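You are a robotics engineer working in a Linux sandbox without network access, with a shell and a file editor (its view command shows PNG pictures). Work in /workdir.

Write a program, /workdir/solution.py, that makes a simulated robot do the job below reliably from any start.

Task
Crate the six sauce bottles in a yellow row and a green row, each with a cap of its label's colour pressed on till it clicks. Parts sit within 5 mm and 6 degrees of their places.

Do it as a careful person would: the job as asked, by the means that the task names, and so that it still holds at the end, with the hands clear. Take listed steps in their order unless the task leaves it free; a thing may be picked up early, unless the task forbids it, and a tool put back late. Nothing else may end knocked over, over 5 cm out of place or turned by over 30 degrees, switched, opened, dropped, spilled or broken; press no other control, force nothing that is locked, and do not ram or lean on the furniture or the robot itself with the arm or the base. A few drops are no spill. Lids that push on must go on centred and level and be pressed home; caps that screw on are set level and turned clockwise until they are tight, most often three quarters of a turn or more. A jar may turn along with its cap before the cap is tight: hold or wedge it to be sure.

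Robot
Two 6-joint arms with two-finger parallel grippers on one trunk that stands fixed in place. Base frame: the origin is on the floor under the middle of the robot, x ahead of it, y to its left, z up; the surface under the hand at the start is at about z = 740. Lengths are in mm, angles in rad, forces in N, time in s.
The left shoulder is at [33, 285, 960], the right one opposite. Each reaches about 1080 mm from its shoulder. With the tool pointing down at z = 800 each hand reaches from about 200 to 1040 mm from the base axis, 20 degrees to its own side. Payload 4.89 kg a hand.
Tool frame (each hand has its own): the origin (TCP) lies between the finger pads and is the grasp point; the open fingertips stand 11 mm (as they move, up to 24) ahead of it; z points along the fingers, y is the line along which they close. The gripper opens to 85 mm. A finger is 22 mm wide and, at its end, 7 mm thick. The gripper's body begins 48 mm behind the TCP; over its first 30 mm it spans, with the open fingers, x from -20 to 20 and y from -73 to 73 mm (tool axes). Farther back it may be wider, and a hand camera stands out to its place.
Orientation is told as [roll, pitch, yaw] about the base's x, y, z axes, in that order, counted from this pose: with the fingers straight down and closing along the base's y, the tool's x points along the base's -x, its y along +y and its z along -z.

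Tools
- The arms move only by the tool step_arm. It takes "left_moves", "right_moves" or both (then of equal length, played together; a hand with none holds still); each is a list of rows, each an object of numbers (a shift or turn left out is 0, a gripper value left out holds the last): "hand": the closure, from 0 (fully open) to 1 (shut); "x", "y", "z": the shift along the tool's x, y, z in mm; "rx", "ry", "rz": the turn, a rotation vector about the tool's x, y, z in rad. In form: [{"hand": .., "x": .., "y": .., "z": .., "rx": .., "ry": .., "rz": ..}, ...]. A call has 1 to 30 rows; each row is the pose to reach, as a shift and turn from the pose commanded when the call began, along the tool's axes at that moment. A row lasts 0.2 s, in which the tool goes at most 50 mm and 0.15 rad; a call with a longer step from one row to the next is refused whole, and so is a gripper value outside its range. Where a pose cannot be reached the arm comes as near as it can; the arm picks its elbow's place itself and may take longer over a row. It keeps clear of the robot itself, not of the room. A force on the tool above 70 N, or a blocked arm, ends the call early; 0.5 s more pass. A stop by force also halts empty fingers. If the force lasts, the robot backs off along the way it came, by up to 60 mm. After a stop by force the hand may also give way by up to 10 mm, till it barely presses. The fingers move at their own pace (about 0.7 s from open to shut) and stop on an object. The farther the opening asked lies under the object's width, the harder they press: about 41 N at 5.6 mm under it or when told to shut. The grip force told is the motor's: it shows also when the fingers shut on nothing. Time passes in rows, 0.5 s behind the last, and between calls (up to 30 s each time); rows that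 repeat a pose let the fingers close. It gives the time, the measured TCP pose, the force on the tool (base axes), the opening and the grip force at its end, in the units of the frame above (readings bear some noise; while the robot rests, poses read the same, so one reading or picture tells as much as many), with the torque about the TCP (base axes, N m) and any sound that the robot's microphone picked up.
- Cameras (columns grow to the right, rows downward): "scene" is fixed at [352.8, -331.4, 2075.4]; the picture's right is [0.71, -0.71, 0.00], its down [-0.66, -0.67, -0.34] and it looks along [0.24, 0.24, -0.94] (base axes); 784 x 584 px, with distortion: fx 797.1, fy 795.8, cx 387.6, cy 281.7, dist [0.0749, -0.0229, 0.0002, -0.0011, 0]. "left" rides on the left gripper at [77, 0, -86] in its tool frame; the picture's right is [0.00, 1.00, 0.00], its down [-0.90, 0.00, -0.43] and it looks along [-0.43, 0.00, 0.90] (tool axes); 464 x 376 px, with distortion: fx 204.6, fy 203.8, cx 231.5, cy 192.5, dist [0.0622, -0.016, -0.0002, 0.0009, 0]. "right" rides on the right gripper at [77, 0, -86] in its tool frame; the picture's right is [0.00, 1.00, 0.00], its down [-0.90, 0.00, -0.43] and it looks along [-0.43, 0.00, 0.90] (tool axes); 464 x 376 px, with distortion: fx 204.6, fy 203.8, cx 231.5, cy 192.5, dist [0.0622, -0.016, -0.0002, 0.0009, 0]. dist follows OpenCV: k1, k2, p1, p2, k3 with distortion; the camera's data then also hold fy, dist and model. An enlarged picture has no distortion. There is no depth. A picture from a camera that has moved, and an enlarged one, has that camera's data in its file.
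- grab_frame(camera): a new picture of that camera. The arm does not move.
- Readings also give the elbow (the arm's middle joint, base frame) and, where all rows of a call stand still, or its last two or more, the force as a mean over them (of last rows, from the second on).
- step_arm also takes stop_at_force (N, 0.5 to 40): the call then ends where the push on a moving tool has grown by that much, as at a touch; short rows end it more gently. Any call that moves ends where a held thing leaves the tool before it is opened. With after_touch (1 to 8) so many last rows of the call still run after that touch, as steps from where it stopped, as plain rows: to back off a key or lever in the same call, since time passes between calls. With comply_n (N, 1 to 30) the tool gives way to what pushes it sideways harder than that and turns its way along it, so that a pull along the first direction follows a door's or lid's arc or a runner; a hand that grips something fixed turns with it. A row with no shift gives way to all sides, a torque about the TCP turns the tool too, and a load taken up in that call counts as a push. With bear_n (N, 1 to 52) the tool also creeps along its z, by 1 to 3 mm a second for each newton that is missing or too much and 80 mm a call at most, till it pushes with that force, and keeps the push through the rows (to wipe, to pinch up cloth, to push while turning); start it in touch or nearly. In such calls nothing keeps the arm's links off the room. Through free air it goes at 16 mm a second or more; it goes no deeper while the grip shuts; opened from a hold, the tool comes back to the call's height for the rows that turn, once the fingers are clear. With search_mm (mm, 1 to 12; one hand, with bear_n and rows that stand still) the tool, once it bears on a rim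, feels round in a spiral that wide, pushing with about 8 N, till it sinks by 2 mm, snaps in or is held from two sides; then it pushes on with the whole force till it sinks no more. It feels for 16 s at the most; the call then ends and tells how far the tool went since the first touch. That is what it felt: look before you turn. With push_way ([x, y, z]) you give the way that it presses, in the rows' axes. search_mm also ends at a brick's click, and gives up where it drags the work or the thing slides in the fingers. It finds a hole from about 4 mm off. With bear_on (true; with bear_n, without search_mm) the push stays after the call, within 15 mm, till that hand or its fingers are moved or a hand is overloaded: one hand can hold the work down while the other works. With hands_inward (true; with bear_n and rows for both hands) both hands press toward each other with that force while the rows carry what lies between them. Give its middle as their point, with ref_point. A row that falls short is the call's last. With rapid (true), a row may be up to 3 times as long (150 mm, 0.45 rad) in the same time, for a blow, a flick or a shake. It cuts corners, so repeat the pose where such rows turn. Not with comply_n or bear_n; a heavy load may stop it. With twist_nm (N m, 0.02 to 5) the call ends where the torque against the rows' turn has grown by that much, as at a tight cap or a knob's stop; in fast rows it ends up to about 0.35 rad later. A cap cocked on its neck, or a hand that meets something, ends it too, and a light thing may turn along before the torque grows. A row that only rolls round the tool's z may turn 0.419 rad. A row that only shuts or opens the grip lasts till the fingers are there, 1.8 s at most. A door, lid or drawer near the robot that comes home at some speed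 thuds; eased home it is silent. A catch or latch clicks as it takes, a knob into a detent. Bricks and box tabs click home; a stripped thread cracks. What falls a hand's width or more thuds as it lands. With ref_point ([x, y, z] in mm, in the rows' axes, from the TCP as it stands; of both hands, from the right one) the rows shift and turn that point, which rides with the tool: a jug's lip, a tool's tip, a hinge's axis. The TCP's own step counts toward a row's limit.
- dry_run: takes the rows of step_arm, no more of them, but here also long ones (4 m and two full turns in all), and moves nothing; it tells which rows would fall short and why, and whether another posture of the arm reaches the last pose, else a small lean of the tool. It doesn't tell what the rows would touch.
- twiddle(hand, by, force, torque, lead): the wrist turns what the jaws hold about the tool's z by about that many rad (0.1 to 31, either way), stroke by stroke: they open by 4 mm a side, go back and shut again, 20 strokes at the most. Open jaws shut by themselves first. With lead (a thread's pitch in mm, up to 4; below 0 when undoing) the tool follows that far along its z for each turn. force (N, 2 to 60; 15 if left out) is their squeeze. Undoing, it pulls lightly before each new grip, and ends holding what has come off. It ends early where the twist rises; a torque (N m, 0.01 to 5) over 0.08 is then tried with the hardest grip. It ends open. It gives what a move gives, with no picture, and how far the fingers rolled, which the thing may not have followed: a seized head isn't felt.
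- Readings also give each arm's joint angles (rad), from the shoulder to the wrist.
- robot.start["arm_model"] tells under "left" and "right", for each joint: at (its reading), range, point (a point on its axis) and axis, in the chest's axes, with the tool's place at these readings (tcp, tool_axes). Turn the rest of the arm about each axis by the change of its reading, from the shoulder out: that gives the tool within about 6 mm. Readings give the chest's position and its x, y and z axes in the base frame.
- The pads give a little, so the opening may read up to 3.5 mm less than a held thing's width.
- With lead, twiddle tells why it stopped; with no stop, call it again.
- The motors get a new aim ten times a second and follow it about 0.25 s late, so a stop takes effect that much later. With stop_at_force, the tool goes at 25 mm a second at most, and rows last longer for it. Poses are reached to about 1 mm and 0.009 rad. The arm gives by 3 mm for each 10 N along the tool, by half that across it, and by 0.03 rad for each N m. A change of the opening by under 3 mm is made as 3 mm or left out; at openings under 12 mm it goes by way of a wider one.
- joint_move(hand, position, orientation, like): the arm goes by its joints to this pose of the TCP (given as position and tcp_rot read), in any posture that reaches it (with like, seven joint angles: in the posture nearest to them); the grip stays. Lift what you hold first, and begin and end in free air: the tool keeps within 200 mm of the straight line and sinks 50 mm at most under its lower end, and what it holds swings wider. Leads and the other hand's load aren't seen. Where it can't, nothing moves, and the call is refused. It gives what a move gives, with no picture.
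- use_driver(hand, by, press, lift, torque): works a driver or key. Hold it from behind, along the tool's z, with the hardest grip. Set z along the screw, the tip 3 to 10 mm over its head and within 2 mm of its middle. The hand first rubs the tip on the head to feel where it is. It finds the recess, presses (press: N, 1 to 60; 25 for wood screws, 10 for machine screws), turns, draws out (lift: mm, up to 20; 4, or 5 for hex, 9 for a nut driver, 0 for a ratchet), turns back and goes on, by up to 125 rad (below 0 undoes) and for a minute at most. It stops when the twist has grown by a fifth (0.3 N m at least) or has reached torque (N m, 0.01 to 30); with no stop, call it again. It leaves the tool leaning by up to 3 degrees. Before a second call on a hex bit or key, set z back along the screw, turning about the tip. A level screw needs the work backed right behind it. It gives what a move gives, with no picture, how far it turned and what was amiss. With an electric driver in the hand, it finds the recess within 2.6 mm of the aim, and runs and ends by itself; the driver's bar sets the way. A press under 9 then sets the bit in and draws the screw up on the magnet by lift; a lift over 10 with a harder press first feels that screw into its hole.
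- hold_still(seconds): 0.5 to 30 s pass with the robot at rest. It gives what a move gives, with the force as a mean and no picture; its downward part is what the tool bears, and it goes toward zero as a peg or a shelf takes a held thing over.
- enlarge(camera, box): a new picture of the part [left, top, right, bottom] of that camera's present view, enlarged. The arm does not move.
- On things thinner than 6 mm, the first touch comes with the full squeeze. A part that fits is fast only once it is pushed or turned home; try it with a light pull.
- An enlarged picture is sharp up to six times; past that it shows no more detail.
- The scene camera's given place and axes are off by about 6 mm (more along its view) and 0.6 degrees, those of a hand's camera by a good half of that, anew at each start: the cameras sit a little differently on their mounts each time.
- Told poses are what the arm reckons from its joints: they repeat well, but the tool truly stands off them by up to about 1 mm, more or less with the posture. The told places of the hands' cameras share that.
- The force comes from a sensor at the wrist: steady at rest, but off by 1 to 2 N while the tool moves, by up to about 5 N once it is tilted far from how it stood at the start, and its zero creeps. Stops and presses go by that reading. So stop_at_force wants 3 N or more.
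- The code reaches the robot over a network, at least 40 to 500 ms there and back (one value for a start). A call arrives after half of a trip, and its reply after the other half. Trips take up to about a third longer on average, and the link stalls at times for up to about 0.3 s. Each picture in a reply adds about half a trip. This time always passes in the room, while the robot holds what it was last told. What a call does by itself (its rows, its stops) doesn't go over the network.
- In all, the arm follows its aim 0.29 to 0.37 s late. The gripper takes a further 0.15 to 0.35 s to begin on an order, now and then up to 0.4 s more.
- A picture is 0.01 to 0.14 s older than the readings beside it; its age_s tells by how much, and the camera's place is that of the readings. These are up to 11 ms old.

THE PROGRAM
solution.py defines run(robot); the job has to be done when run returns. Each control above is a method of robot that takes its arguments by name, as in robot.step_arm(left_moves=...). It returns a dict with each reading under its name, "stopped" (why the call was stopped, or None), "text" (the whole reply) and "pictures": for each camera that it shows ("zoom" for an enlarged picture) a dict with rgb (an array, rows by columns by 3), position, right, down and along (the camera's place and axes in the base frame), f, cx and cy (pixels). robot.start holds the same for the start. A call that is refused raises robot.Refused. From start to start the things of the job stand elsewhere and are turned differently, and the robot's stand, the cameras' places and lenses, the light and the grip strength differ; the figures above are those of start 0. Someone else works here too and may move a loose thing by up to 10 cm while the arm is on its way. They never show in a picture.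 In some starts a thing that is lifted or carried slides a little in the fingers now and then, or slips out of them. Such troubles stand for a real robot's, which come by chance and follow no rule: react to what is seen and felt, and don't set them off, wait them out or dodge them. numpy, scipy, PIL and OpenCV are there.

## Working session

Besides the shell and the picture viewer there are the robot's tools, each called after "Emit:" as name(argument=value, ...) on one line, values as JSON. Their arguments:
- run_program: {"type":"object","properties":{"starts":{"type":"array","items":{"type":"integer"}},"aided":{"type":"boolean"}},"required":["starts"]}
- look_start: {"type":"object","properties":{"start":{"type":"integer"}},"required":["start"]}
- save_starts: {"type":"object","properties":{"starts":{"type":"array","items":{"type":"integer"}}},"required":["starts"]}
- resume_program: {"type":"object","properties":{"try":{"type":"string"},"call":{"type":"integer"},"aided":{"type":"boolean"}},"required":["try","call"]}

Start 0 reads:
time_s: 0.0
left_position: [528.0, 189.8, 1061.2]
left_tcp_rot: [0.002, -0.004, -0.006]
left_ft_force: [0.0, 0.0, 0.0]
left_moment: [0.0, 0.0, 0.0]
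left_opening: 85.2
left_finger_force: 0.1
left_joint angles: [0.199, 0.047, 0.0, 1.733, 1.784, 1.574, 0.194]
left_elbow: [78.1, 409.0, 1384.9]
right_position: [654.0, -427.1, 1000.7]
right_tcp_rot: [0.0, 0.0, 0.0]
right_ft_force: [0.0, 0.0, 0.0]
right_moment: [0.0, 0.0, 0.0]
right_opening: 85.2
right_finger_force: 0.1
right_joint angles: [-0.239, 0.258, 0.0, 1.646, 1.904, 1.571, -0.239]
right_elbow: [167.0, -439.0, 1371.0]
chest position: [0.0, 0.1, 960.1]
chest axes: [[1.0, 0.0, 0.0], [0.0, 1.0, 0.0], [0.0, 0.0, 1.0]]
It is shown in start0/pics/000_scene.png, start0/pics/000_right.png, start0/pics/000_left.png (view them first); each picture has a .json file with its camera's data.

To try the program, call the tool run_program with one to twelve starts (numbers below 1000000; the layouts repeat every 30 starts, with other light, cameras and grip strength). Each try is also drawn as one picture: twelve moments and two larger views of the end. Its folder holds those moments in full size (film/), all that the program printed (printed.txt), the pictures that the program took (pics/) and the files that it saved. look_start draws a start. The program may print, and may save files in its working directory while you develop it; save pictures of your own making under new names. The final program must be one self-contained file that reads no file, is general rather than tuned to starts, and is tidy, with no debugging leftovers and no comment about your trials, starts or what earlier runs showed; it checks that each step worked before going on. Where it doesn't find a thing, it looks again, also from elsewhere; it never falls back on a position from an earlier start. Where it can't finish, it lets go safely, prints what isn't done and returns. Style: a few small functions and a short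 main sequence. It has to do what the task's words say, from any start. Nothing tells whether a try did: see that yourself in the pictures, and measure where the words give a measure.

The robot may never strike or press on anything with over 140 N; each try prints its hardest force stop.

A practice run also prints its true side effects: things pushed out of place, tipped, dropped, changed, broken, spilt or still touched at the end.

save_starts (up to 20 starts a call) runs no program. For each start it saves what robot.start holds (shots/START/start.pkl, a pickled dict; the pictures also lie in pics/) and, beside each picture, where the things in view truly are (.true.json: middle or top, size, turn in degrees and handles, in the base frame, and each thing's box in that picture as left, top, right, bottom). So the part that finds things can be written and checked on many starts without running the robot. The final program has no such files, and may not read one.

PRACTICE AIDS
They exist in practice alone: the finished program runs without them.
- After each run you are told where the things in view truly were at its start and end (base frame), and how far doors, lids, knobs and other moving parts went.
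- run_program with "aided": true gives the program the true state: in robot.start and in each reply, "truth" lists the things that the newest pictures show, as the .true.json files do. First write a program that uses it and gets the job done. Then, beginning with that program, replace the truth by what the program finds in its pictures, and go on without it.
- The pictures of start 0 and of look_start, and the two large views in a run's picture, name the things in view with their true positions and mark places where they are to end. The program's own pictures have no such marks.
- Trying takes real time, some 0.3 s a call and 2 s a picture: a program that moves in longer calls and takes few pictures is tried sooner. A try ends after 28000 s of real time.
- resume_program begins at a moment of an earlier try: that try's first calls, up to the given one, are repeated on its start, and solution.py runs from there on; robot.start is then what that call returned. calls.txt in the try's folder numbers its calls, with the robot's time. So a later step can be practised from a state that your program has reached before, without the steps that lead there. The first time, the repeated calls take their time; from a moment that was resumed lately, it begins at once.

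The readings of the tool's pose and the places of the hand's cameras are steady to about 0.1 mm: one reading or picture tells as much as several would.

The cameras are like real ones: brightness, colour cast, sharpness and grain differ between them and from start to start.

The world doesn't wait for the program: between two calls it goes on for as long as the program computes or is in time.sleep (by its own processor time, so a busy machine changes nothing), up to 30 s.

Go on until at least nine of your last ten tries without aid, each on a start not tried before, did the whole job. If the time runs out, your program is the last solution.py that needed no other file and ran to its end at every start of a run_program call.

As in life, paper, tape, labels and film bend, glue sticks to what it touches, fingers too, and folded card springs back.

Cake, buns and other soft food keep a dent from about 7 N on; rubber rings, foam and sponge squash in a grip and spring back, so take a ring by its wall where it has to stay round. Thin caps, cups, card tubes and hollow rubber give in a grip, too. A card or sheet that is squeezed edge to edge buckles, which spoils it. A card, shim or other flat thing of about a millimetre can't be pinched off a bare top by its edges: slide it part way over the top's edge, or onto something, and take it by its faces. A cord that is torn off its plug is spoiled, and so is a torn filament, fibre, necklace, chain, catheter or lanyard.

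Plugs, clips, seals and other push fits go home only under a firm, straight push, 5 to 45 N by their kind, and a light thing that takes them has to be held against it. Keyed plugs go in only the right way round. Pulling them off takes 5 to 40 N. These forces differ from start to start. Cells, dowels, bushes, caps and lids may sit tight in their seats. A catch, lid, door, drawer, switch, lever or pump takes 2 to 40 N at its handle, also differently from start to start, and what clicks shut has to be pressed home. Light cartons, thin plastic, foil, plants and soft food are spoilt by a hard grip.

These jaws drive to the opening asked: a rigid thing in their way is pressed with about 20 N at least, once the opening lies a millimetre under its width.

```bash
cd /workdir; ls -laR . | head -50; cat start0/pics/*.json; nproc; free -g
```

```text
.:
total 16
drwxr-xr-x  4 agent agent 4096 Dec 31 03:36 .
drwxr-xr-x 22 root  root  4096 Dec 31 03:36 ..
drwxr-xr-x  2 agent agent 4096 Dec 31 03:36 pics
drwxr-xr-x  3 agent agent 4096 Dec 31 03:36 start0

./pics:
total 8
drwxr-xr-x 2 agent agent 4096 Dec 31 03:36 .
drwxr-xr-x 4 agent agent 4096 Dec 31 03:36 ..

./start0:
total 12
drwxr-xr-x 3 agent agent 4096 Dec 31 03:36 .
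drwxr-xr-x 4 agent agent 4096 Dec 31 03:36 ..
drwxr-xr-x 2 agent agent 4096 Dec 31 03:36 pics

./start0/pics:
total 1144
drwxr-xr-x 2 agent agent   4096 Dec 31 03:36 .
drwxr-xr-x 3 agent agent   4096 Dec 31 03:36 ..
-rw-r--r-- 1 agent agent    270 Jan  1  1970 000_left.json
-rw-r--r-- 1 agent agent 243840 Jan  1  1970 000_left.png
-rw-r--r-- 1 agent agent    272 Jan  1  1970 000_right.json
-rw-r--r-- 1 agent agent 245537 Jan  1  1970 000_right.png
-rw-r--r-- 1 agent agent    276 Jan  1  1970 000_scene.json
-rw-r--r-- 1 agent agent 658289 Jan  1  1970 000_scene.png
{"position": [450.4, 189.9, 1148.0], "right": [0.0052, 1.0, 0.0029], "down": [0.9003, -0.006, 0.4352], "along": [0.4352, 0.0003, -0.9003], "f": 204.6, "cx": 231.5, "cy": 192.5, "fy": 203.8, "dist": [0.0622, -0.016, -0.0002, 0.0009, 0], "model": "radial", "age_s": 0.038}{"position": [577.6, -426.9, 1086.6], "right": [0.0003, 1.0, 0.0004], "down": [0.9017, -0.0005, 0.4324], "along": [0.4324, 0.0003, -0.9017], "f": 204.6, "cx": 231.5, "cy": 192.5, "fy": 203.8, "dist": [0.0622, -0.016, -0.0002, 0.0009, 0], "model": "radial", "age_s": 0.048}{"position": [352.8, -331.4, 2075.4], "right": [0.7084, -0.7058, 0.0], "down": [-0.6631, -0.6656, -0.3424], "along": [0.2417, 0.2426, -0.9396], "f": 797.1, "cx": 387.6, "cy": 281.7, "fy": 795.8, "dist": [0.0749, -0.0229, 0.0002, -0.0011, 0], "model": "radial", "age_s": 0.049}2
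               total        used        free      shared  buff/cache   available
Mem:               3           0           3           0           0           3
Swap:              0           0           0
```

View /workdir/start0/pics/000_scene.png

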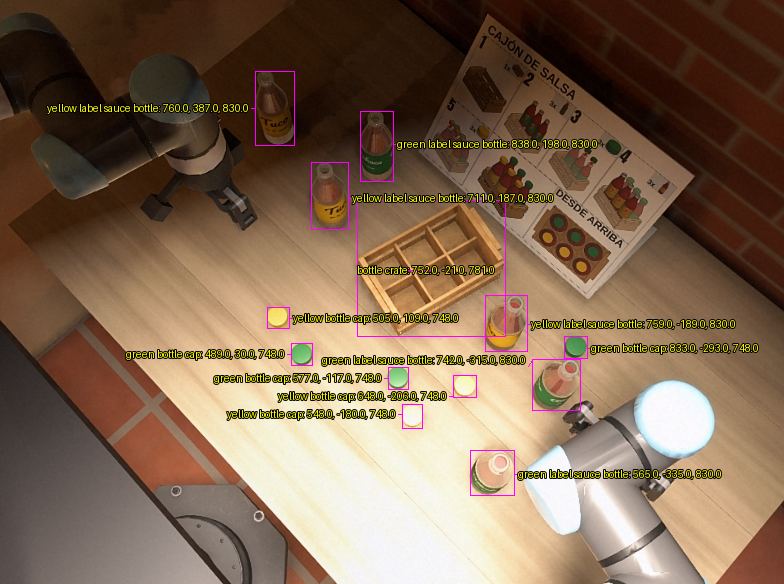

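View /workdir/start0/pics/000_right.png

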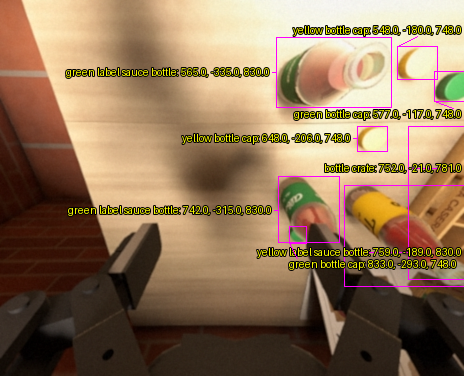

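View /workdir/start0/pics/000_left.png

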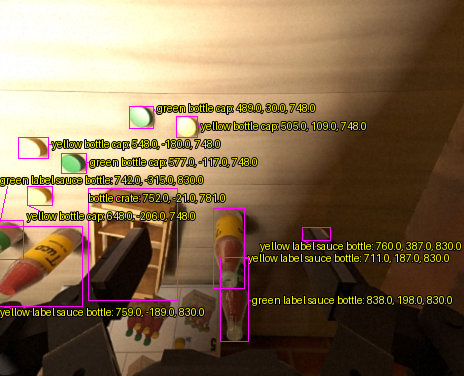

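Emit:
save_starts(starts=[0,1,2,3,4,5,6,7,8,9,10,11,12,13,14,15,16,17,18,19])

```text
shots/0: start.pkl, pics/000_scene.true.json, pics/000_right.true.json, pics/000_left.true.json
shots/1: start.pkl, pics/000_scene.true.json, pics/000_right.true.json, pics/000_left.true.json
shots/2: start.pkl, pics/000_scene.true.json, pics/000_right.true.json, pics/000_left.true.json
shots/3: start.pkl, pics/000_scene.true.json, pics/000_right.true.json, pics/000_left.true.json
shots/4: start.pkl, pics/000_scene.true.json, pics/000_right.true.json, pics/000_left.true.json
shots/5: start.pkl, pics/000_scene.true.json, pics/000_right.true.json, pics/000_left.true.json
shots/6: start.pkl, pics/000_scene.true.json, pics/000_right.true.json, pics/000_left.true.json
shots/7: start.pkl, pics/000_scene.true.json, pics/000_right.true.json, pics/000_left.true.json
shots/8: start.pkl, pics/000_scene.true.json, pics/000_right.true.json, pics/000_left.true.json
shots/9: start.pkl, pics/000_scene.true.json, pics/000_right.true.json, pics/000_left.true.json
shots/10: start.pkl, pics/000_scene.true.json, pics/000_right.true.json, pics/000_left.true.json
shots/11: start.pkl, pics/000_scene.true.json, pics/000_right.true.json, pics/000_left.true.json
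shots/12: start.pkl, pics/000_scene.true.json, pics/000_right.true.json, pics/000_left.true.json
shots/13: start.pkl, pics/000_scene.true.json, pics/000_right.true.json, pics/000_left.true.json
shots/14: start.pkl, pics/000_scene.true.json, pics/000_right.true.json, pics/000_left.true.json
shots/15: start.pkl, pics/000_scene.true.json, pics/000_right.true.json, pics/000_left.true.json
shots/16: start.pkl, pics/000_scene.true.json, pics/000_right.true.json, pics/000_left.true.json
shots/17: start.pkl, pics/000_scene.true.json, pics/000_right.true.json, pics/000_left.true.json
shots/18: start.pkl, pics/000_scene.true.json, pics/000_right.true.json, pics/000_left.true.json
shots/19: start.pkl, pics/000_scene.true.json, pics/000_right.true.json, pics/000_left.true.json
```

```bash
cd /workdir; ls -la shots/0 shots/0/pics; cat shots/0/pics/000_scene.true.json; python3 -c "
import pickle
s=pickle.load(open('shots/0/start.pkl','rb'))
for k,v in s.items():
    if k!='pictures': print(k,':',v)
for k,v in s['pictures'].items():
    print(k,{a:(b if a!='rgb' else b.shape) for a,b in v.items()})
"; python3 -V; pip list 2>/dev/null
```

```text
shots/0:
total 2384
drwxr-xr-x  3 agent agent    4096 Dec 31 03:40 .
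drwxr-xr-x 22 agent agent    4096 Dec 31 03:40 ..
drwxr-xr-x  2 agent agent    4096 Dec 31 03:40 pics
-rw-r--r--  1 agent agent 2425285 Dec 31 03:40 start.pkl

shots/0/pics:
total 1152
drwxr-xr-x 2 agent agent   4096 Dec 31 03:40 .
drwxr-xr-x 3 agent agent   4096 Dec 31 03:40 ..
-rw-r--r-- 1 agent agent    270 Jan  1  1970 000_left.json
-rw-r--r-- 1 agent agent 237155 Jan  1  1970 000_left.png
-rw-r--r-- 1 agent agent   2295 Jan  1  1970 000_left.true.json
-rw-r--r-- 1 agent agent    272 Jan  1  1970 000_right.json
-rw-r--r-- 1 agent agent 237881 Jan  1  1970 000_right.png
-rw-r--r-- 1 agent agent   2215 Jan  1  1970 000_right.true.json
-rw-r--r-- 1 agent agent    276 Jan  1  1970 000_scene.json
-rw-r--r-- 1 agent agent 664149 Jan  1  1970 000_scene.png
-rw-r--r-- 1 agent agent   2363 Jan  1  1970 000_scene.true.json
{"time_s": 0.0, "things": [{"name": "bottle crate", "centre": [752.0, -21.0, 781.0], "size": [233.0, 139.0, 82.0], "yaw": -14.0, "tilt": 0, "foot_top_z": [740.0, 822.0], "box": [357, 200, 505, 336]}, {"name": "yellow label sauce bottle", "centre": [760.0, 387.0, 830.0], "size": [57.0, 57.0, 180.0], "yaw": 141.0, "tilt": 0, "foot_top_z": [740.0, 920.0], "box": [255, 71, 294, 145]}, {"name": "yellow label sauce bottle", "centre": [759.0, -189.0, 830.0], "size": [57.0, 57.0, 180.0], "yaw": -141.0, "tilt": 0, "foot_top_z": [740.0, 920.0], "box": [485, 295, 527, 351]}, {"name": "yellow label sauce bottle", "centre": [711.0, 187.0, 830.0], "size": [57.0, 57.0, 180.0], "yaw": -3.0, "tilt": 0, "foot_top_z": [740.0, 920.0], "box": [311, 162, 348, 229]}, {"name": "green label sauce bottle", "centre": [565.0, -335.0, 830.0], "size": [57.0, 57.0, 180.0], "yaw": 119.0, "tilt": 0, "foot_top_z": [740.0, 920.0], "box": [470, 450, 514, 495]}, {"name": "green label sauce bottle",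 "centre": [838.0, 198.0, 830.0], "size": [57.0, 57.0, 180.0], "yaw": 84.0, "tilt": 0, "foot_top_z": [740.0, 920.0], "box": [360, 111, 393, 181]}, {"name": "green label sauce bottle", "centre": [742.0, -315.0, 830.0], "size": [57.0, 57.0, 180.0], "yaw": 179.0, "tilt": 0, "foot_top_z": [740.0, 920.0], "box": [532, 359, 580, 410]}, {"name": "yellow bottle cap", "centre": [505.0, 109.0, 748.0], "size": [36.0, 36.0, 16.0], "yaw": -52.0, "tilt": 0, "foot_top_z": [740.0, 756.0], "box": [267, 307, 289, 328]}, {"name": "yellow bottle cap", "centre": [548.0, -180.0, 748.0], "size": [36.0, 36.0, 16.0], "yaw": 2.0, "tilt": 0, "foot_top_z": [740.0, 756.0], "box": [402, 404, 422, 428]}, {"name": "yellow bottle cap", "centre": [648.0, -206.0, 748.0], "size": [36.0, 36.0, 16.0], "yaw": -5.0, "tilt": 0, "foot_top_z": [740.0, 756.0], "box": [453, 375, 476, 397]}, {"name": "green bottle cap", "centre": [489.0, 30.0, 748.0], "size": [36.0, 36.0, 16.0], "yaw": -40.0, "tilt": 0, "foot_top_z": [740.0, 756.0], "box": [291, 343, 312, 365]}, {"name": "green bottle cap", "centre": [577.0, -117.0, 748.0], "size": [36.0, 36.0, 16.0], "yaw": -159.0, "tilt": 0, "foot_top_z": [740.0, 756.0], "box": [388, 367, 408, 389]}, {"name": "green bottle cap", "centre": [833.0, -293.0, 748.0], "size": [36.0, 36.0, 16.0], "yaw": -153.0, "tilt": 0, "foot_top_z": [740.0, 756.0], "box": [564, 336, 587, 358]}]}stopped : None
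text : time_s: 0.0
left_position: [528.0, 189.8, 1061.2]
left_tcp_rot: [0.002, -0.004, -0.006]
left_ft_force: [0.0, 0.0, 0.0]
left_moment: [0.0, 0.0, 0.0]
left_opening: 85.2
left_finger_force: 0.1
left_joint angles: [0.199, 0.047, 0.0, 1.733, 1.784, 1.574, 0.194]
left_elbow: [78.1, 409.0, 1384.9]
right_position: [654.0, -427.1, 1000.7]
right_tcp_rot: [0.0, 0.0, 0.0]
right_ft_force: [0.0, 0.0, 0.0]
right_moment: [0.0, 0.0, 0.0]
right_opening: 85.2
right_finger_force: 0.1
right_joint angles: [-0.239, 0.258, 0.0, 1.646, 1.904, 1.571, -0.239]
right_elbow: [167.0, -439.0, 1371.0]
chest position: [0.0, 0.1, 960.1]
chest axes: [[1.0, 0.0, 0.0], [0.0, 1.0, 0.0], [0.0, 0.0, 1.0]]
time_s : 0.0
left_position : [528.0, 189.8, 1061.2]
left_tcp_rot : [0.002, -0.004, -0.006]
left_ft_force : [0.0, 0.0, 0.0]
left_moment : [0.0, 0.0, 0.0]
left_opening : 85.2
left_finger_force : 0.1
left_joint angles : [0.199, 0.047, 0.0, 1.733, 1.784, 1.574, 0.194]
left_elbow : [78.1, 409.0, 1384.9]
right_position : [654.0, -427.1, 1000.7]
right_tcp_rot : [0.0, 0.0, 0.0]
right_ft_force : [0.0, 0.0, 0.0]
right_moment : [0.0, 0.0, 0.0]
right_opening : 85.2
right_finger_force : 0.1
right_joint angles : [-0.239, 0.258, 0.0, 1.646, 1.904, 1.571, -0.239]
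right_elbow : [167.0, -439.0, 1371.0]
chest position : [0.0, 0.1, 960.1]
chest axes : [[1.0, 0.0, 0.0], [0.0, 1.0, 0.0], [0.0, 0.0, 1.0]]
arm_model : {'left': {'at': [0.19862, 0.04677, 0.0, 1.73398, 1.78373, 1.57376, 0.19338], 'range': [[-2.96706, 2.96706], [-1.65806, 1.95477], [0.0, 0.0], [0.03491, 2.86234], [-1.15192, 4.76475], [-2.96706, 2.96706], [-3.05433, 3.05433]], 'point': [[60.0, 420.0, 0.0], [32.8, 284.7, 0.0], [32.8, 284.7, 0.0], [78.1, 409.2, 424.5], [454.0, 333.6, 342.8], [428.9, 209.1, 342.8], [527.3, 189.6, 243.1]], 'axis': [[0.0, 0.0, -1.0], [0.1973, 0.9803, 0.0], [0.0, 0.0, 0.0], [0.1973, 0.9803, 0.0], [-0.1973, -0.9803, 0.0], [0.9803, -0.1973, 0.003], [-0.0035, -0.0023, 1.0]], 'slides': [False, False, False, False, False, False, False], 'tcp': [527.8, 189.9, 101.1], 'tool_axes': [[-1.0, 0.0052, -0.0035], [0.0052, 1.0, 0.0023], [0.0035, 0.0023, -1.0]]}, 'right': {'at': [-0.23963, 0.25761, 0.0, 1.64654, 1.90433, 1.57097, -0.23911], 'range': [[-2.96706, 2.96706], [-1.65806, 1.95477], [0.0, 0.0], [0.03491, 2.86234], [-1.15192, 4.76475], [-2.96706, 2.96706], [-3.05433, 3.05433]], 'point': [[60.0, -420.0, 0.0], [92.7, -285.9, 0.0], [92.7, -285.9, 0.0], [166.8, -438.9, 411.0], [526.7, -526.8, 282.7], [556.8, -403.4, 282.7], [654.0, -427.1, 182.7]], 'axis': [[0.0, 0.0, 1.0], [0.2373, 0.9714, 0.0], [0.0, 0.0, 0.0], [0.2373, 0.9714, 0.0], [-0.2373, -0.9714, 0.0], [-0.9714, 0.2373, -0.0002], [0.0002, -0.0002, -1.0]], 'slides': [False, False, False, False, False, False, False], 'tcp': [654.0, -427.2, 40.7], 'tool_axes': [[-1.0, 0.0004, -0.0002], [0.0004, 1.0, -0.0002], [0.0002, -0.0002, -1.0]]}}
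scene {'position': array([ 352.8, -331.4, 2075.4]), 'right': array([ 0.7084, -0.7058,  0.    ]), 'down': array([-0.6631, -0.6656, -0.3424]), 'along': array([ 0.2417,  0.2426, -0.9396]), 'f': 797.1, 'cx': 387.6, 'cy': 281.7, 'fy': 795.8, 'dist': array([ 0.0749, -0.0229,  0.0002, -0.0011,  0.    ]), 'model': 'radial', 'age_s': 0.049, 'rgb': (584, 784, 3)}
right {'position': array([ 577.6, -426.9, 1086.6]), 'right': array([3.e-04, 1.e+00, 4.e-04]), 'down': array([ 9.017e-01, -5.000e-04,  4.324e-01]), 'along': array([ 4.324e-01,  3.000e-04, -9.017e-01]), 'f': 204.6, 'cx': 231.5, 'cy': 192.5, 'fy': 203.8, 'dist': array([ 0.0622, -0.016 , -0.0002,  0.0009,  0.    ]), 'model': 'radial', 'age_s': 0.048, 'rgb': (376, 464, 3)}
left {'position': array([ 450.4,  189.9, 1148. ]), 'right': array([0.0052, 1.    , 0.0029]), 'down': array([ 0.9003, -0.006 ,  0.4352]), 'along': array([ 4.352e-01,  3.000e-04, -9.003e-01]), 'f': 204.6, 'cx': 231.5, 'cy': 192.5, 'fy': 203.8, 'dist': array([ 0.0622, -0.016 , -0.0002,  0.0009,  0.    ]), 'model': 'radial', 'age_s': 0.038, 'rgb': (376, 464, 3)}
Python 3.13.15
```

View /workdir/shots/0/pics/000_scene.png

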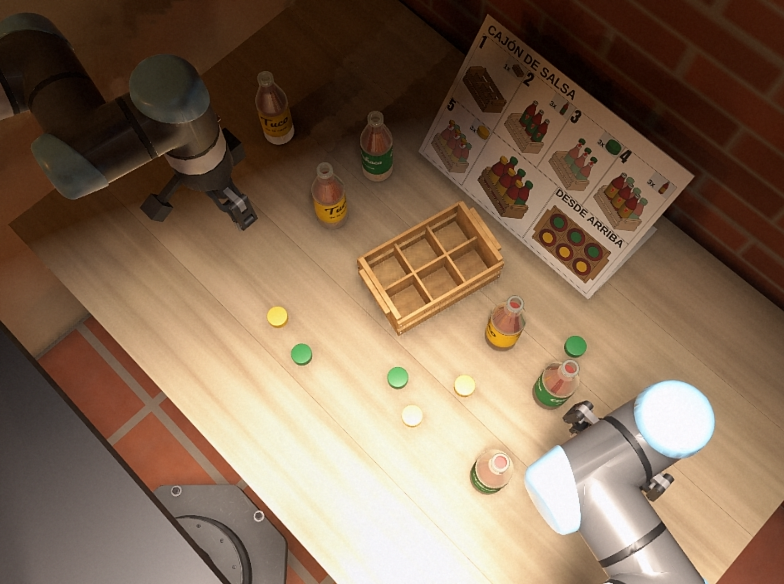

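```bash
cd /workdir; mkdir -p v; python3 -c "
from PIL import Image
for g in range(5):
    im=Image.new('RGB',(784*2,584*2))
    for i in range(4):
        im.paste(Image.open(f'shots/{g*4+i}/pics/000_scene.png'),((i%2)*784,(i//2)*584))
    im.save(f'v/m{g}.png')
Image.open('shots/0/pics/000_scene.png').crop((410,0,710,300)).resize((1200,1200),Image.LANCZOS).save('v/sheet0.png')
"
```

```text
(no output)
```

Emit:
save_starts(starts=[20,21,22,23,24,25,26,27,28,29,30,31,32,33,34,35,36,37,38,39])

```text
shots/20: start.pkl, pics/000_scene.true.json, pics/000_right.true.json, pics/000_left.true.json
shots/21: start.pkl, pics/000_scene.true.json, pics/000_right.true.json, pics/000_left.true.json
shots/22: start.pkl, pics/000_scene.true.json, pics/000_right.true.json, pics/000_left.true.json
shots/23: start.pkl, pics/000_scene.true.json, pics/000_right.true.json, pics/000_left.true.json
shots/24: start.pkl, pics/000_scene.true.json, pics/000_right.true.json, pics/000_left.true.json
shots/25: start.pkl, pics/000_scene.true.json, pics/000_right.true.json, pics/000_left.true.json
shots/26: start.pkl, pics/000_scene.true.json, pics/000_right.true.json, pics/000_left.true.json
shots/27: start.pkl, pics/000_scene.true.json, pics/000_right.true.json, pics/000_left.true.json
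shots/28: start.pkl, pics/000_scene.true.json, pics/000_right.true.json, pics/000_left.true.json
shots/29: start.pkl, pics/000_scene.true.json, pics/000_right.true.json, pics/000_left.true.json
shots/30: start.pkl, pics/000_scene.true.json, pics/000_right.true.json, pics/000_left.true.json
shots/31: start.pkl, pics/000_scene.true.json, pics/000_right.true.json, pics/000_left.true.json
shots/32: start.pkl, pics/000_scene.true.json, pics/000_right.true.json, pics/000_left.true.json
shots/33: start.pkl, pics/000_scene.true.json, pics/000_right.true.json, pics/000_left.true.json
shots/34: start.pkl, pics/000_scene.true.json, pics/000_right.true.json, pics/000_left.true.json
shots/35: start.pkl, pics/000_scene.true.json, pics/000_right.true.json, pics/000_left.true.json
shots/36: start.pkl, pics/000_scene.true.json, pics/000_right.true.json, pics/000_left.true.json
shots/37: start.pkl, pics/000_scene.true.json, pics/000_right.true.json, pics/000_left.true.json
shots/38: start.pkl, pics/000_scene.true.json, pics/000_right.true.json, pics/000_left.true.json
shots/39: start.pkl, pics/000_scene.true.json, pics/000_right.true.json, pics/000_left.true.json
```

View /workdir/v/sheet0.png

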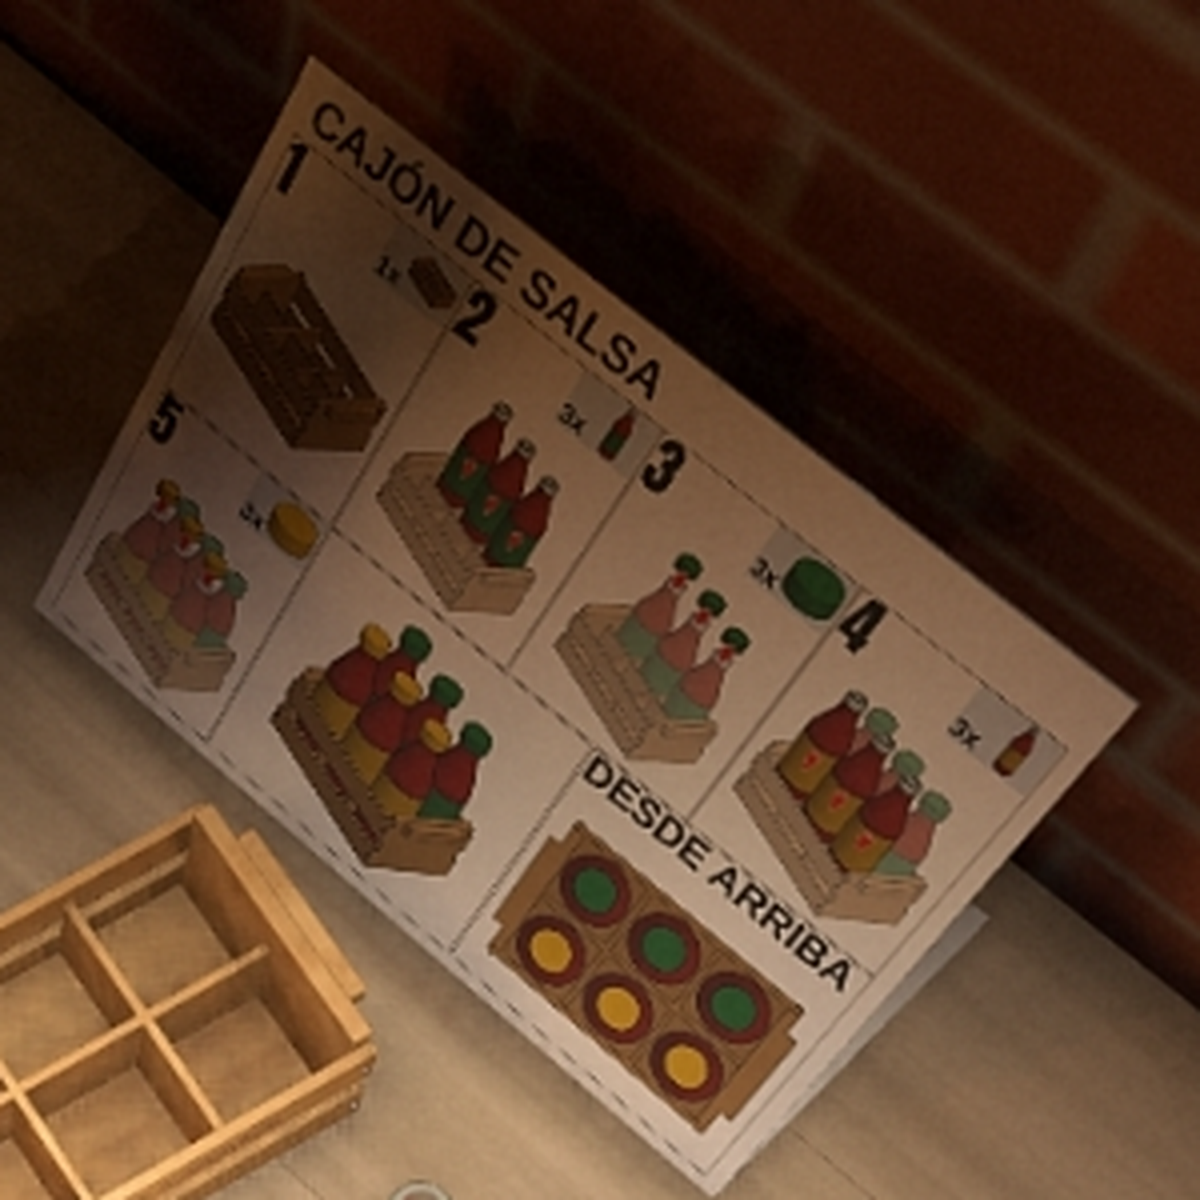

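View /workdir/v/m0.png

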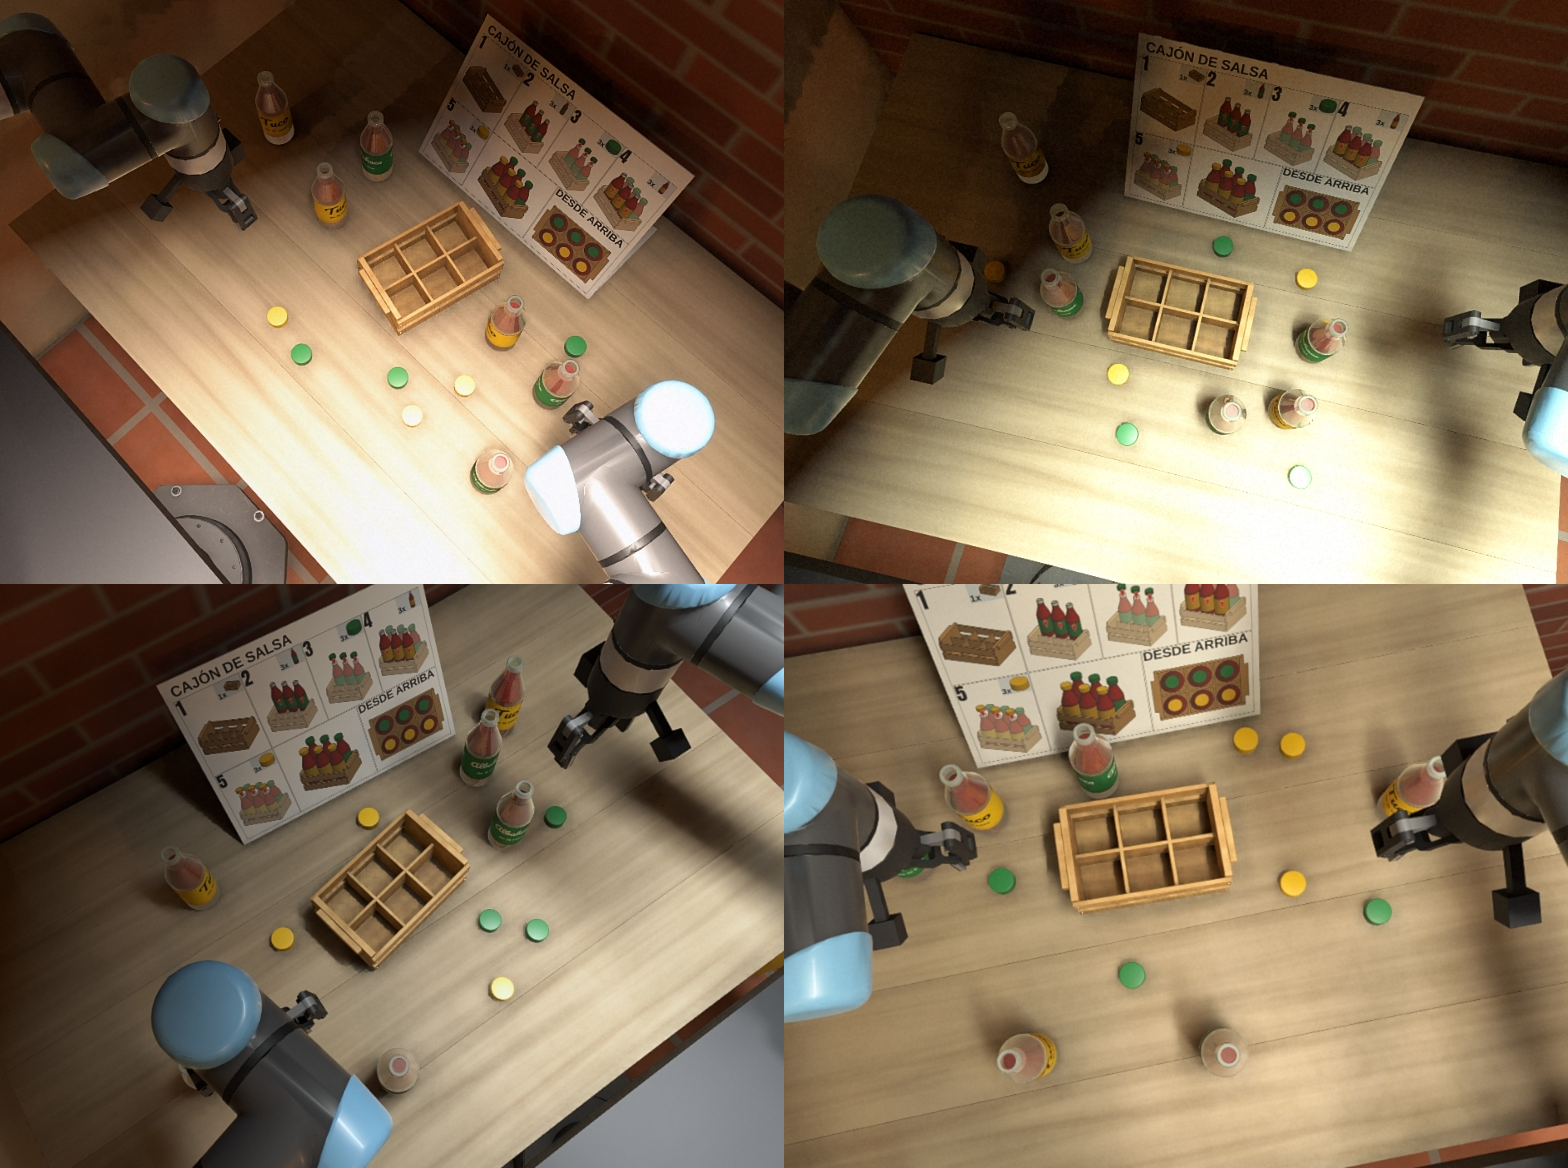

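View /workdir/v/m1.png

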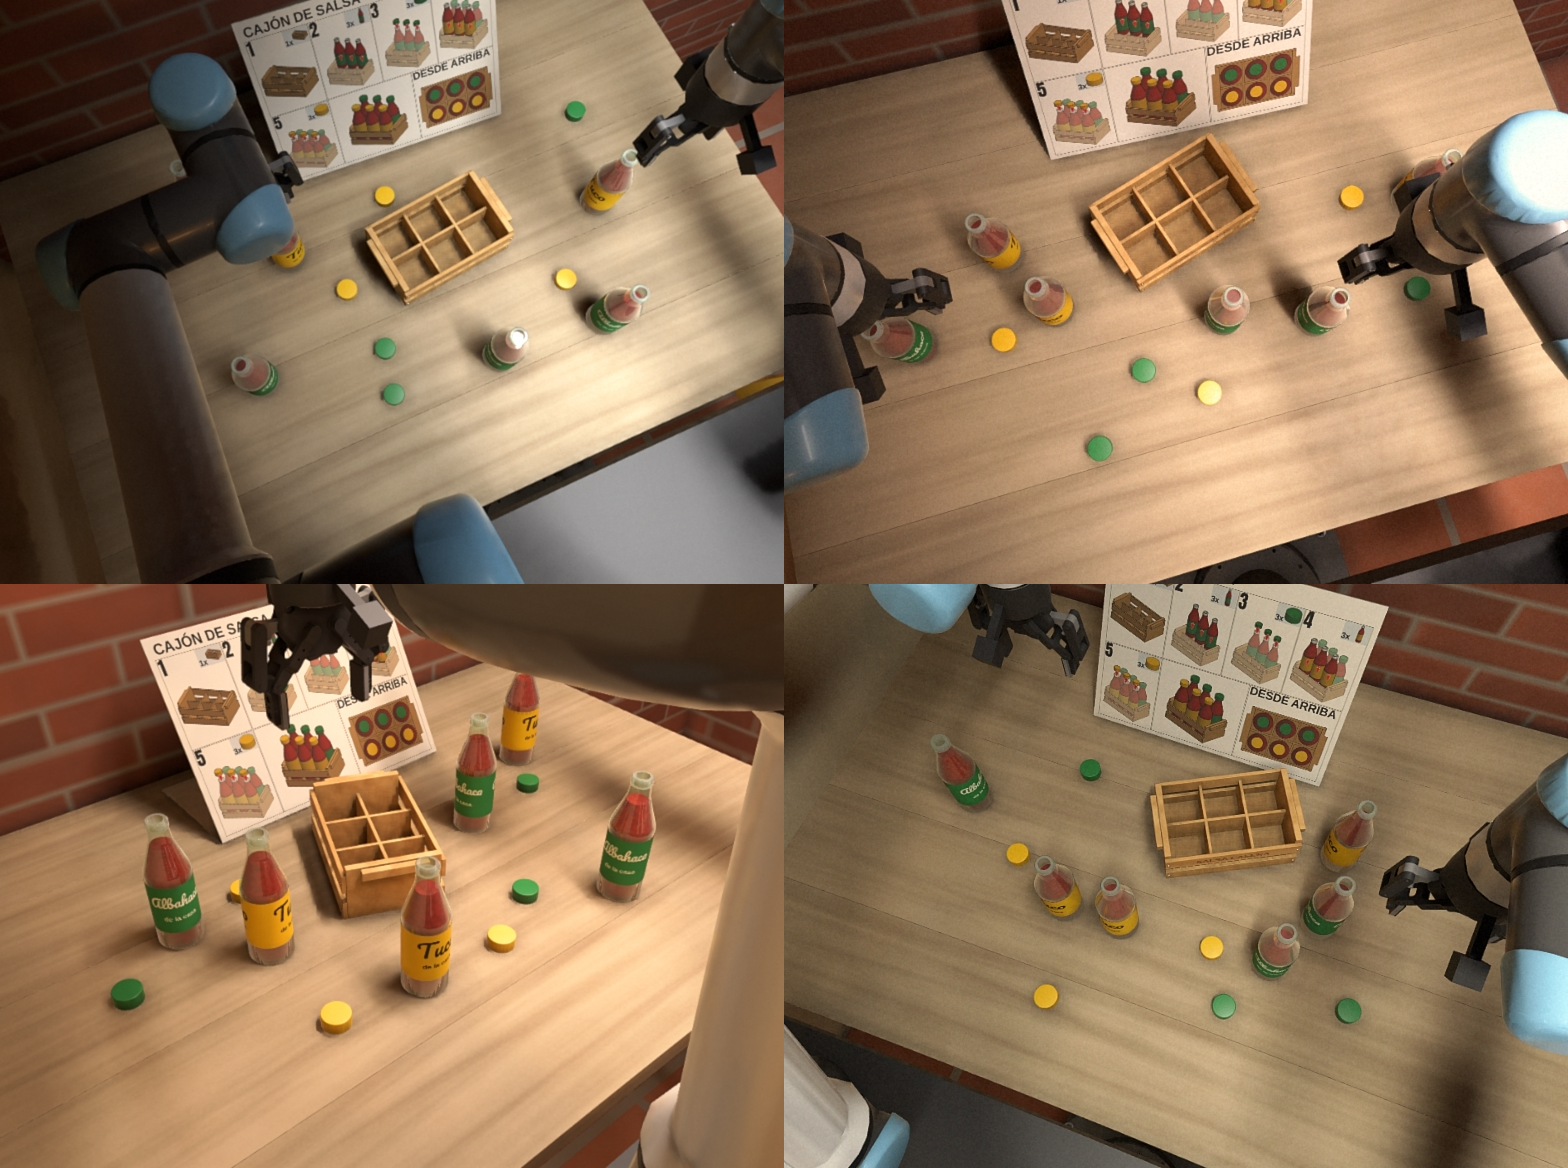

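```bash
cd /workdir; python3 -c "
from PIL import Image
for g in range(3):
    im=Image.new('RGB',(523*3,389*3))
    for i in range(9):
        im.paste(Image.open(f'shots/{8+g*9+i}/pics/000_scene.png').resize((523,389),Image.LANCZOS),((i%3)*523,(i//3)*389))
    im.save(f'v/m{g}.png')
import pickle,json,numpy as np
for s in range(40):
    st=pickle.load(open(f'shots/{s}/start.pkl','rb'))
    T={}
    for c in ['scene','left','right']:
        for t in json.load(open(f'shots/{s}/pics/000_{c}.true.json'))['things']:
            T[(t['name'],tuple(t['centre']))]=t
    T=list(T.values())
    cr=[t for t in T if 'crate' in t['name']][0]
    P=np.array([t['centre'] for t in T if 'crate' not in t['name']])
    p=st['pictures']['scene']
    print(s,len(T),cr['centre'],cr['size'],cr['yaw'],'x',P[:,0].min(),P[:,0].max(),'y',P[:,1].min(),P[:,1].max(),set(tuple(t['size']) for t in T if 'crate' not in t['name']),p['position'],p['f'],p['rgb'].shape,st['pictures']['left']['f'],st['pictures']['left']['rgb'].shape)
"
```

```text
0 13 [752.0, -21.0, 781.0] [233.0, 139.0, 82.0] -14.0 x 489.0 838.0 y -335.0 387.0 {(57.0, 57.0, 180.0), (36.0, 36.0, 16.0)} [ 352.8 -331.4 2075.4] 797.1 (584, 784, 3) 204.6 (376, 464, 3)
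1 13 [657.0, -94.0, 781.0] [233.0, 139.0, 82.0] -90.0 x 445.0 865.0 y -338.0 240.0 {(57.0, 57.0, 180.0), (36.0, 36.0, 16.0)} [ 435.6 -118.7 1778.4] 607.6 (584, 784, 3) 204.6 (376, 464, 3)
2 13 [601.0, 120.0, 781.0] [233.0, 139.0, 82.0] -79.0 x 366.0 777.0 y -222.0 483.0 {(57.0, 57.0, 180.0), (36.0, 36.0, 16.0)} [ 323.8  323.5 1801.8] 675.5 (584, 784, 3) 204.6 (376, 464, 3)
3 14 [637.0, 44.0, 781.0] [233.0, 139.0, 82.0] -92.0 x 353.0 909.0 y -320.0 368.0 {(57.0, 57.0, 180.0), (420.0, 193.0, 265.0), (36.0, 36.0, 16.0)} [ 398.6   44.3 1757.2] 739.6 (584, 784, 3) 204.6 (376, 464, 3)
4 14 [611.0, 44.0, 781.0] [233.0, 139.0, 82.0] 97.0 x 372.0 907.0 y -303.0 413.0 {(57.0, 57.0, 180.0), (420.0, 193.0, 265.0), (36.0, 36.0, 16.0)} [ 302.6  270.3 1834.6] 639.0 (584, 784, 3) 204.6 (376, 464, 3)
5 13 [732.0, -2.0, 781.0] [233.0, 139.0, 82.0] 107.0 x 427.0 748.0 y -365.0 418.0 {(57.0, 57.0, 180.0), (36.0, 36.0, 16.0)} [ 430.2   85.8 1815.3] 711.1 (584, 784, 3) 204.6 (376, 464, 3)
6 14 [692.0, 56.0, 781.0] [233.0, 139.0, 82.0] -23.0 x 438.0 963.0 y -312.0 436.0 {(57.0, 57.0, 180.0), (420.0, 193.0, 265.0), (36.0, 36.0, 16.0)} [ -25.3  599.4 1438.1] 797.1 (584, 784, 3) 204.6 (376, 464, 3)
7 14 [669.0, 24.0, 781.0] [233.0, 139.0, 82.0] 118.0 x 316.0 902.0 y -243.0 443.0 {(57.0, 57.0, 180.0), (420.0, 193.0, 265.0), (36.0, 36.0, 16.0)} [ 225.5  -54.6 1724.4] 635.1 (584, 784, 3) 204.6 (376, 464, 3)
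8 14 [643.0, -19.0, 781.0] [233.0, 139.0, 82.0] -87.0 x 372.0 891.0 y -401.0 322.0 {(57.0, 57.0, 180.0), (420.0, 193.0, 265.0), (36.0, 36.0, 16.0)} [ 357.   -51.5 1793.6] 471.3 (584, 784, 3) 204.6 (376, 464, 3)
9 13 [669.0, 19.0, 781.0] [233.0, 139.0, 82.0] -87.0 x 489.0 805.0 y -242.0 309.0 {(57.0, 57.0, 180.0), (36.0, 36.0, 16.0)} [ 472.9  -43.8 1729.8] 797.1 (584, 784, 3) 204.6 (376, 464, 3)
10 13 [646.0, 66.0, 781.0] [233.0, 139.0, 82.0] -170.0 x 364.0 747.0 y -361.0 383.0 {(57.0, 57.0, 180.0), (36.0, 36.0, 16.0)} [ 306.1 -506.5 1670.8] 701.7 (584, 784, 3) 204.6 (376, 464, 3)
11 13 [752.0, 9.0, 781.0] [233.0, 139.0, 82.0] 12.0 x 469.0 865.0 y -166.0 414.0 {(57.0, 57.0, 180.0), (36.0, 36.0, 16.0)} [ 337.6 -228.6 2101.2] 797.1 (584, 784, 3) 204.6 (376, 464, 3)
12 13 [679.0, -2.0, 781.0] [233.0, 139.0, 82.0] 90.0 x 431.0 801.0 y -281.0 414.0 {(57.0, 57.0, 180.0), (36.0, 36.0, 16.0)} [  55.1 -780.4 1575.1] 797.1 (584, 784, 3) 204.6 (376, 464, 3)
13 13 [695.0, 35.0, 781.0] [233.0, 139.0, 82.0] 2.0 x 479.0 772.0 y -307.0 436.0 {(57.0, 57.0, 180.0), (36.0, 36.0, 16.0)} [  30.   620.5 1453.3] 738.1 (584, 784, 3) 204.6 (376, 464, 3)
14 13 [615.0, 62.0, 781.0] [233.0, 139.0, 82.0] 99.0 x 374.0 763.0 y -269.0 381.0 {(57.0, 57.0, 180.0), (36.0, 36.0, 16.0)} [ 317.    67.  1802.1] 475.8 (584, 784, 3) 204.6 (376, 464, 3)
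15 14 [605.0, 93.0, 781.0] [233.0, 139.0, 82.0] 155.0 x 418.0 879.0 y -302.0 428.0 {(57.0, 57.0, 180.0), (420.0, 193.0, 265.0), (36.0, 36.0, 16.0)} [ 127.8 -294.8 1641.9] 749.3 (584, 784, 3) 204.6 (376, 464, 3)
16 13 [634.0, 6.0, 781.0] [233.0, 139.0, 82.0] 102.0 x 376.0 771.0 y -322.0 351.0 {(57.0, 57.0, 180.0), (36.0, 36.0, 16.0)} [ 397.1 -167.1 1748.1] 661.2 (584, 784, 3) 204.6 (376, 464, 3)
17 13 [675.0, -4.0, 781.0] [233.0, 139.0, 82.0] -87.0 x 471.0 834.0 y -265.0 392.0 {(57.0, 57.0, 180.0), (36.0, 36.0, 16.0)} [ 353.9   71.8 1828. ] 601.4 (584, 784, 3) 204.6 (376, 464, 3)
18 13 [663.0, -54.0, 781.0] [233.0, 139.0, 82.0] -174.0 x 396.0 827.0 y -376.0 355.0 {(57.0, 57.0, 180.0), (36.0, 36.0, 16.0)} [ 372.6  193.3 1860.9] 462.0 (584, 784, 3) 204.6 (376, 464, 3)
19 14 [636.0, 31.0, 781.0] [233.0, 139.0, 82.0] -89.0 x 380.0 961.0 y -255.0 405.0 {(57.0, 57.0, 180.0), (420.0, 193.0, 265.0), (36.0, 36.0, 16.0)} [ 393.8 -101.5 1804.1] 499.3 (584, 784, 3) 204.6 (376, 464, 3)
20 13 [717.0, 23.0, 781.0] [233.0, 139.0, 82.0] -86.0 x 503.0 847.0 y -352.0 316.0 {(57.0, 57.0, 180.0), (36.0, 36.0, 16.0)} [ 471.2  218.  1737.8] 630.9 (584, 784, 3) 204.6 (376, 464, 3)
21 14 [648.0, 64.0, 781.0] [233.0, 139.0, 82.0] -98.0 x 429.0 924.0 y -215.0 356.0 {(57.0, 57.0, 180.0), (420.0, 193.0, 265.0), (36.0, 36.0, 16.0)} [ 378.6   40.5 1781.7] 483.7 (584, 784, 3) 204.6 (376, 464, 3)
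22 14 [594.0, 24.0, 781.0] [233.0, 139.0, 82.0] 5.0 x 362.0 875.0 y -311.0 395.0 {(57.0, 57.0, 180.0), (420.0, 193.0, 265.0), (36.0, 36.0, 16.0)} [ 167.6  665.9 1401.1] 628.6 (584, 784, 3) 204.6 (376, 464, 3)
23 13 [691.0, -8.0, 781.0] [233.0, 139.0, 82.0] -92.0 x 460.0 798.0 y -352.0 383.0 {(57.0, 57.0, 180.0), (36.0, 36.0, 16.0)} [  48.5  575.2 1391.1] 771.0 (584, 784, 3) 204.6 (376, 464, 3)
24 13 [630.0, -50.0, 781.0] [233.0, 139.0, 82.0] -90.0 x 471.0 746.0 y -443.0 342.0 {(57.0, 57.0, 180.0), (36.0, 36.0, 16.0)} [ 377.5  107.  1816.3] 699.8 (584, 784, 3) 204.6 (376, 464, 3)
25 14 [697.0, 21.0, 781.0] [233.0, 139.0, 82.0] 9.0 x 426.0 955.0 y -274.0 280.0 {(57.0, 57.0, 180.0), (420.0, 193.0, 265.0), (36.0, 36.0, 16.0)} [ 434.4  -75.4 1727.2] 599.5 (584, 784, 3) 204.6 (376, 464, 3)
26 14 [630.0, -50.0, 781.0] [233.0, 139.0, 82.0] -90.0 x 347.0 915.0 y -338.0 329.0 {(57.0, 57.0, 180.0), (420.0, 193.0, 265.0), (36.0, 36.0, 16.0)} [ 375.7   63.4 1844.3] 541.8 (584, 784, 3) 204.6 (376, 464, 3)
27 14 [653.0, 56.0, 781.0] [233.0, 139.0, 82.0] 156.0 x 382.0 908.0 y -304.0 420.0 {(57.0, 57.0, 180.0), (420.0, 193.0, 265.0), (36.0, 36.0, 16.0)} [ 207.6  139.6 2209.6] 797.1 (584, 784, 3) 204.6 (376, 464, 3)
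28 14 [613.0, -25.0, 781.0] [233.0, 139.0, 82.0] 121.0 x 370.0 871.0 y -342.0 328.0 {(57.0, 57.0, 180.0), (420.0, 193.0, 265.0), (36.0, 36.0, 16.0)} [ 301.8 -282.7 1766.8] 666.3 (584, 784, 3) 204.6 (376, 464, 3)
29 13 [629.0, -81.0, 781.0] [233.0, 139.0, 82.0] -91.0 x 416.0 755.0 y -477.0 291.0 {(57.0, 57.0, 180.0), (36.0, 36.0, 16.0)} [ 356.5  -82.6 1857.2] 513.9 (584, 784, 3) 204.6 (376, 464, 3)
30 13 [752.0, -21.0, 781.0] [233.0, 139.0, 82.0] -14.0 x 489.0 838.0 y -335.0 387.0 {(57.0, 57.0, 180.0), (36.0, 36.0, 16.0)} [ 483.5  112.1 1794.2] 684.8 (584, 784, 3) 204.6 (376, 464, 3)
31 13 [657.0, -94.0, 781.0] [233.0, 139.0, 82.0] -90.0 x 445.0 865.0 y -338.0 240.0 {(57.0, 57.0, 180.0), (36.0, 36.0, 16.0)} [ 282.8 -150.8 2087.4] 797.1 (584, 784, 3) 204.6 (376, 464, 3)
32 14 [601.0, 120.0, 781.0] [233.0, 139.0, 82.0] -79.0 x 366.0 894.0 y -222.0 483.0 {(57.0, 57.0, 180.0), (420.0, 193.0, 265.0), (36.0, 36.0, 16.0)} [ 194.7 -790.8 1726.6] 797.1 (584, 784, 3) 204.6 (376, 464, 3)
33 13 [637.0, 44.0, 781.0] [233.0, 139.0, 82.0] -92.0 x 353.0 775.0 y -320.0 368.0 {(57.0, 57.0, 180.0), (36.0, 36.0, 16.0)} [ 217.4   46.5 2072.1] 797.1 (584, 784, 3) 204.6 (376, 464, 3)
34 13 [611.0, 44.0, 781.0] [233.0, 139.0, 82.0] 97.0 x 372.0 838.0 y -303.0 413.0 {(57.0, 57.0, 180.0), (36.0, 36.0, 16.0)} [   4.5 -962.6 1553.1] 797.1 (584, 784, 3) 204.6 (376, 464, 3)
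35 13 [732.0, -2.0, 781.0] [233.0, 139.0, 82.0] 107.0 x 427.0 748.0 y -365.0 418.0 {(57.0, 57.0, 180.0), (36.0, 36.0, 16.0)} [ 441.4   39.8 1819. ] 623.6 (584, 784, 3) 204.6 (376, 464, 3)
36 13 [692.0, 56.0, 781.0] [233.0, 139.0, 82.0] -23.0 x 438.0 773.0 y -312.0 436.0 {(57.0, 57.0, 180.0), (36.0, 36.0, 16.0)} [ 389.8  -99.2 1839.8] 649.1 (584, 784, 3) 204.6 (376, 464, 3)
37 14 [669.0, 24.0, 781.0] [233.0, 139.0, 82.0] 118.0 x 315.0 902.0 y -243.0 443.0 {(57.0, 57.0, 180.0), (420.0, 193.0, 265.0), (36.0, 36.0, 16.0)} [ 198.7 -153.2 2095.2] 797.1 (584, 784, 3) 204.6 (376, 464, 3)
38 14 [643.0, -19.0, 781.0] [233.0, 139.0, 82.0] -87.0 x 372.0 891.0 y -401.0 322.0 {(57.0, 57.0, 180.0), (420.0, 193.0, 265.0), (36.0, 36.0, 16.0)} [ 291.5  462.3 1633.1] 666.3 (584, 784, 3) 204.6 (376, 464, 3)
39 13 [669.0, 19.0, 781.0] [233.0, 139.0, 82.0] -87.0 x 489.0 805.0 y -242.0 309.0 {(57.0, 57.0, 180.0), (36.0, 36.0, 16.0)} [ 464.8 -203.8 1715.7] 797.1 (584, 784, 3) 204.6 (376, 464, 3)
```

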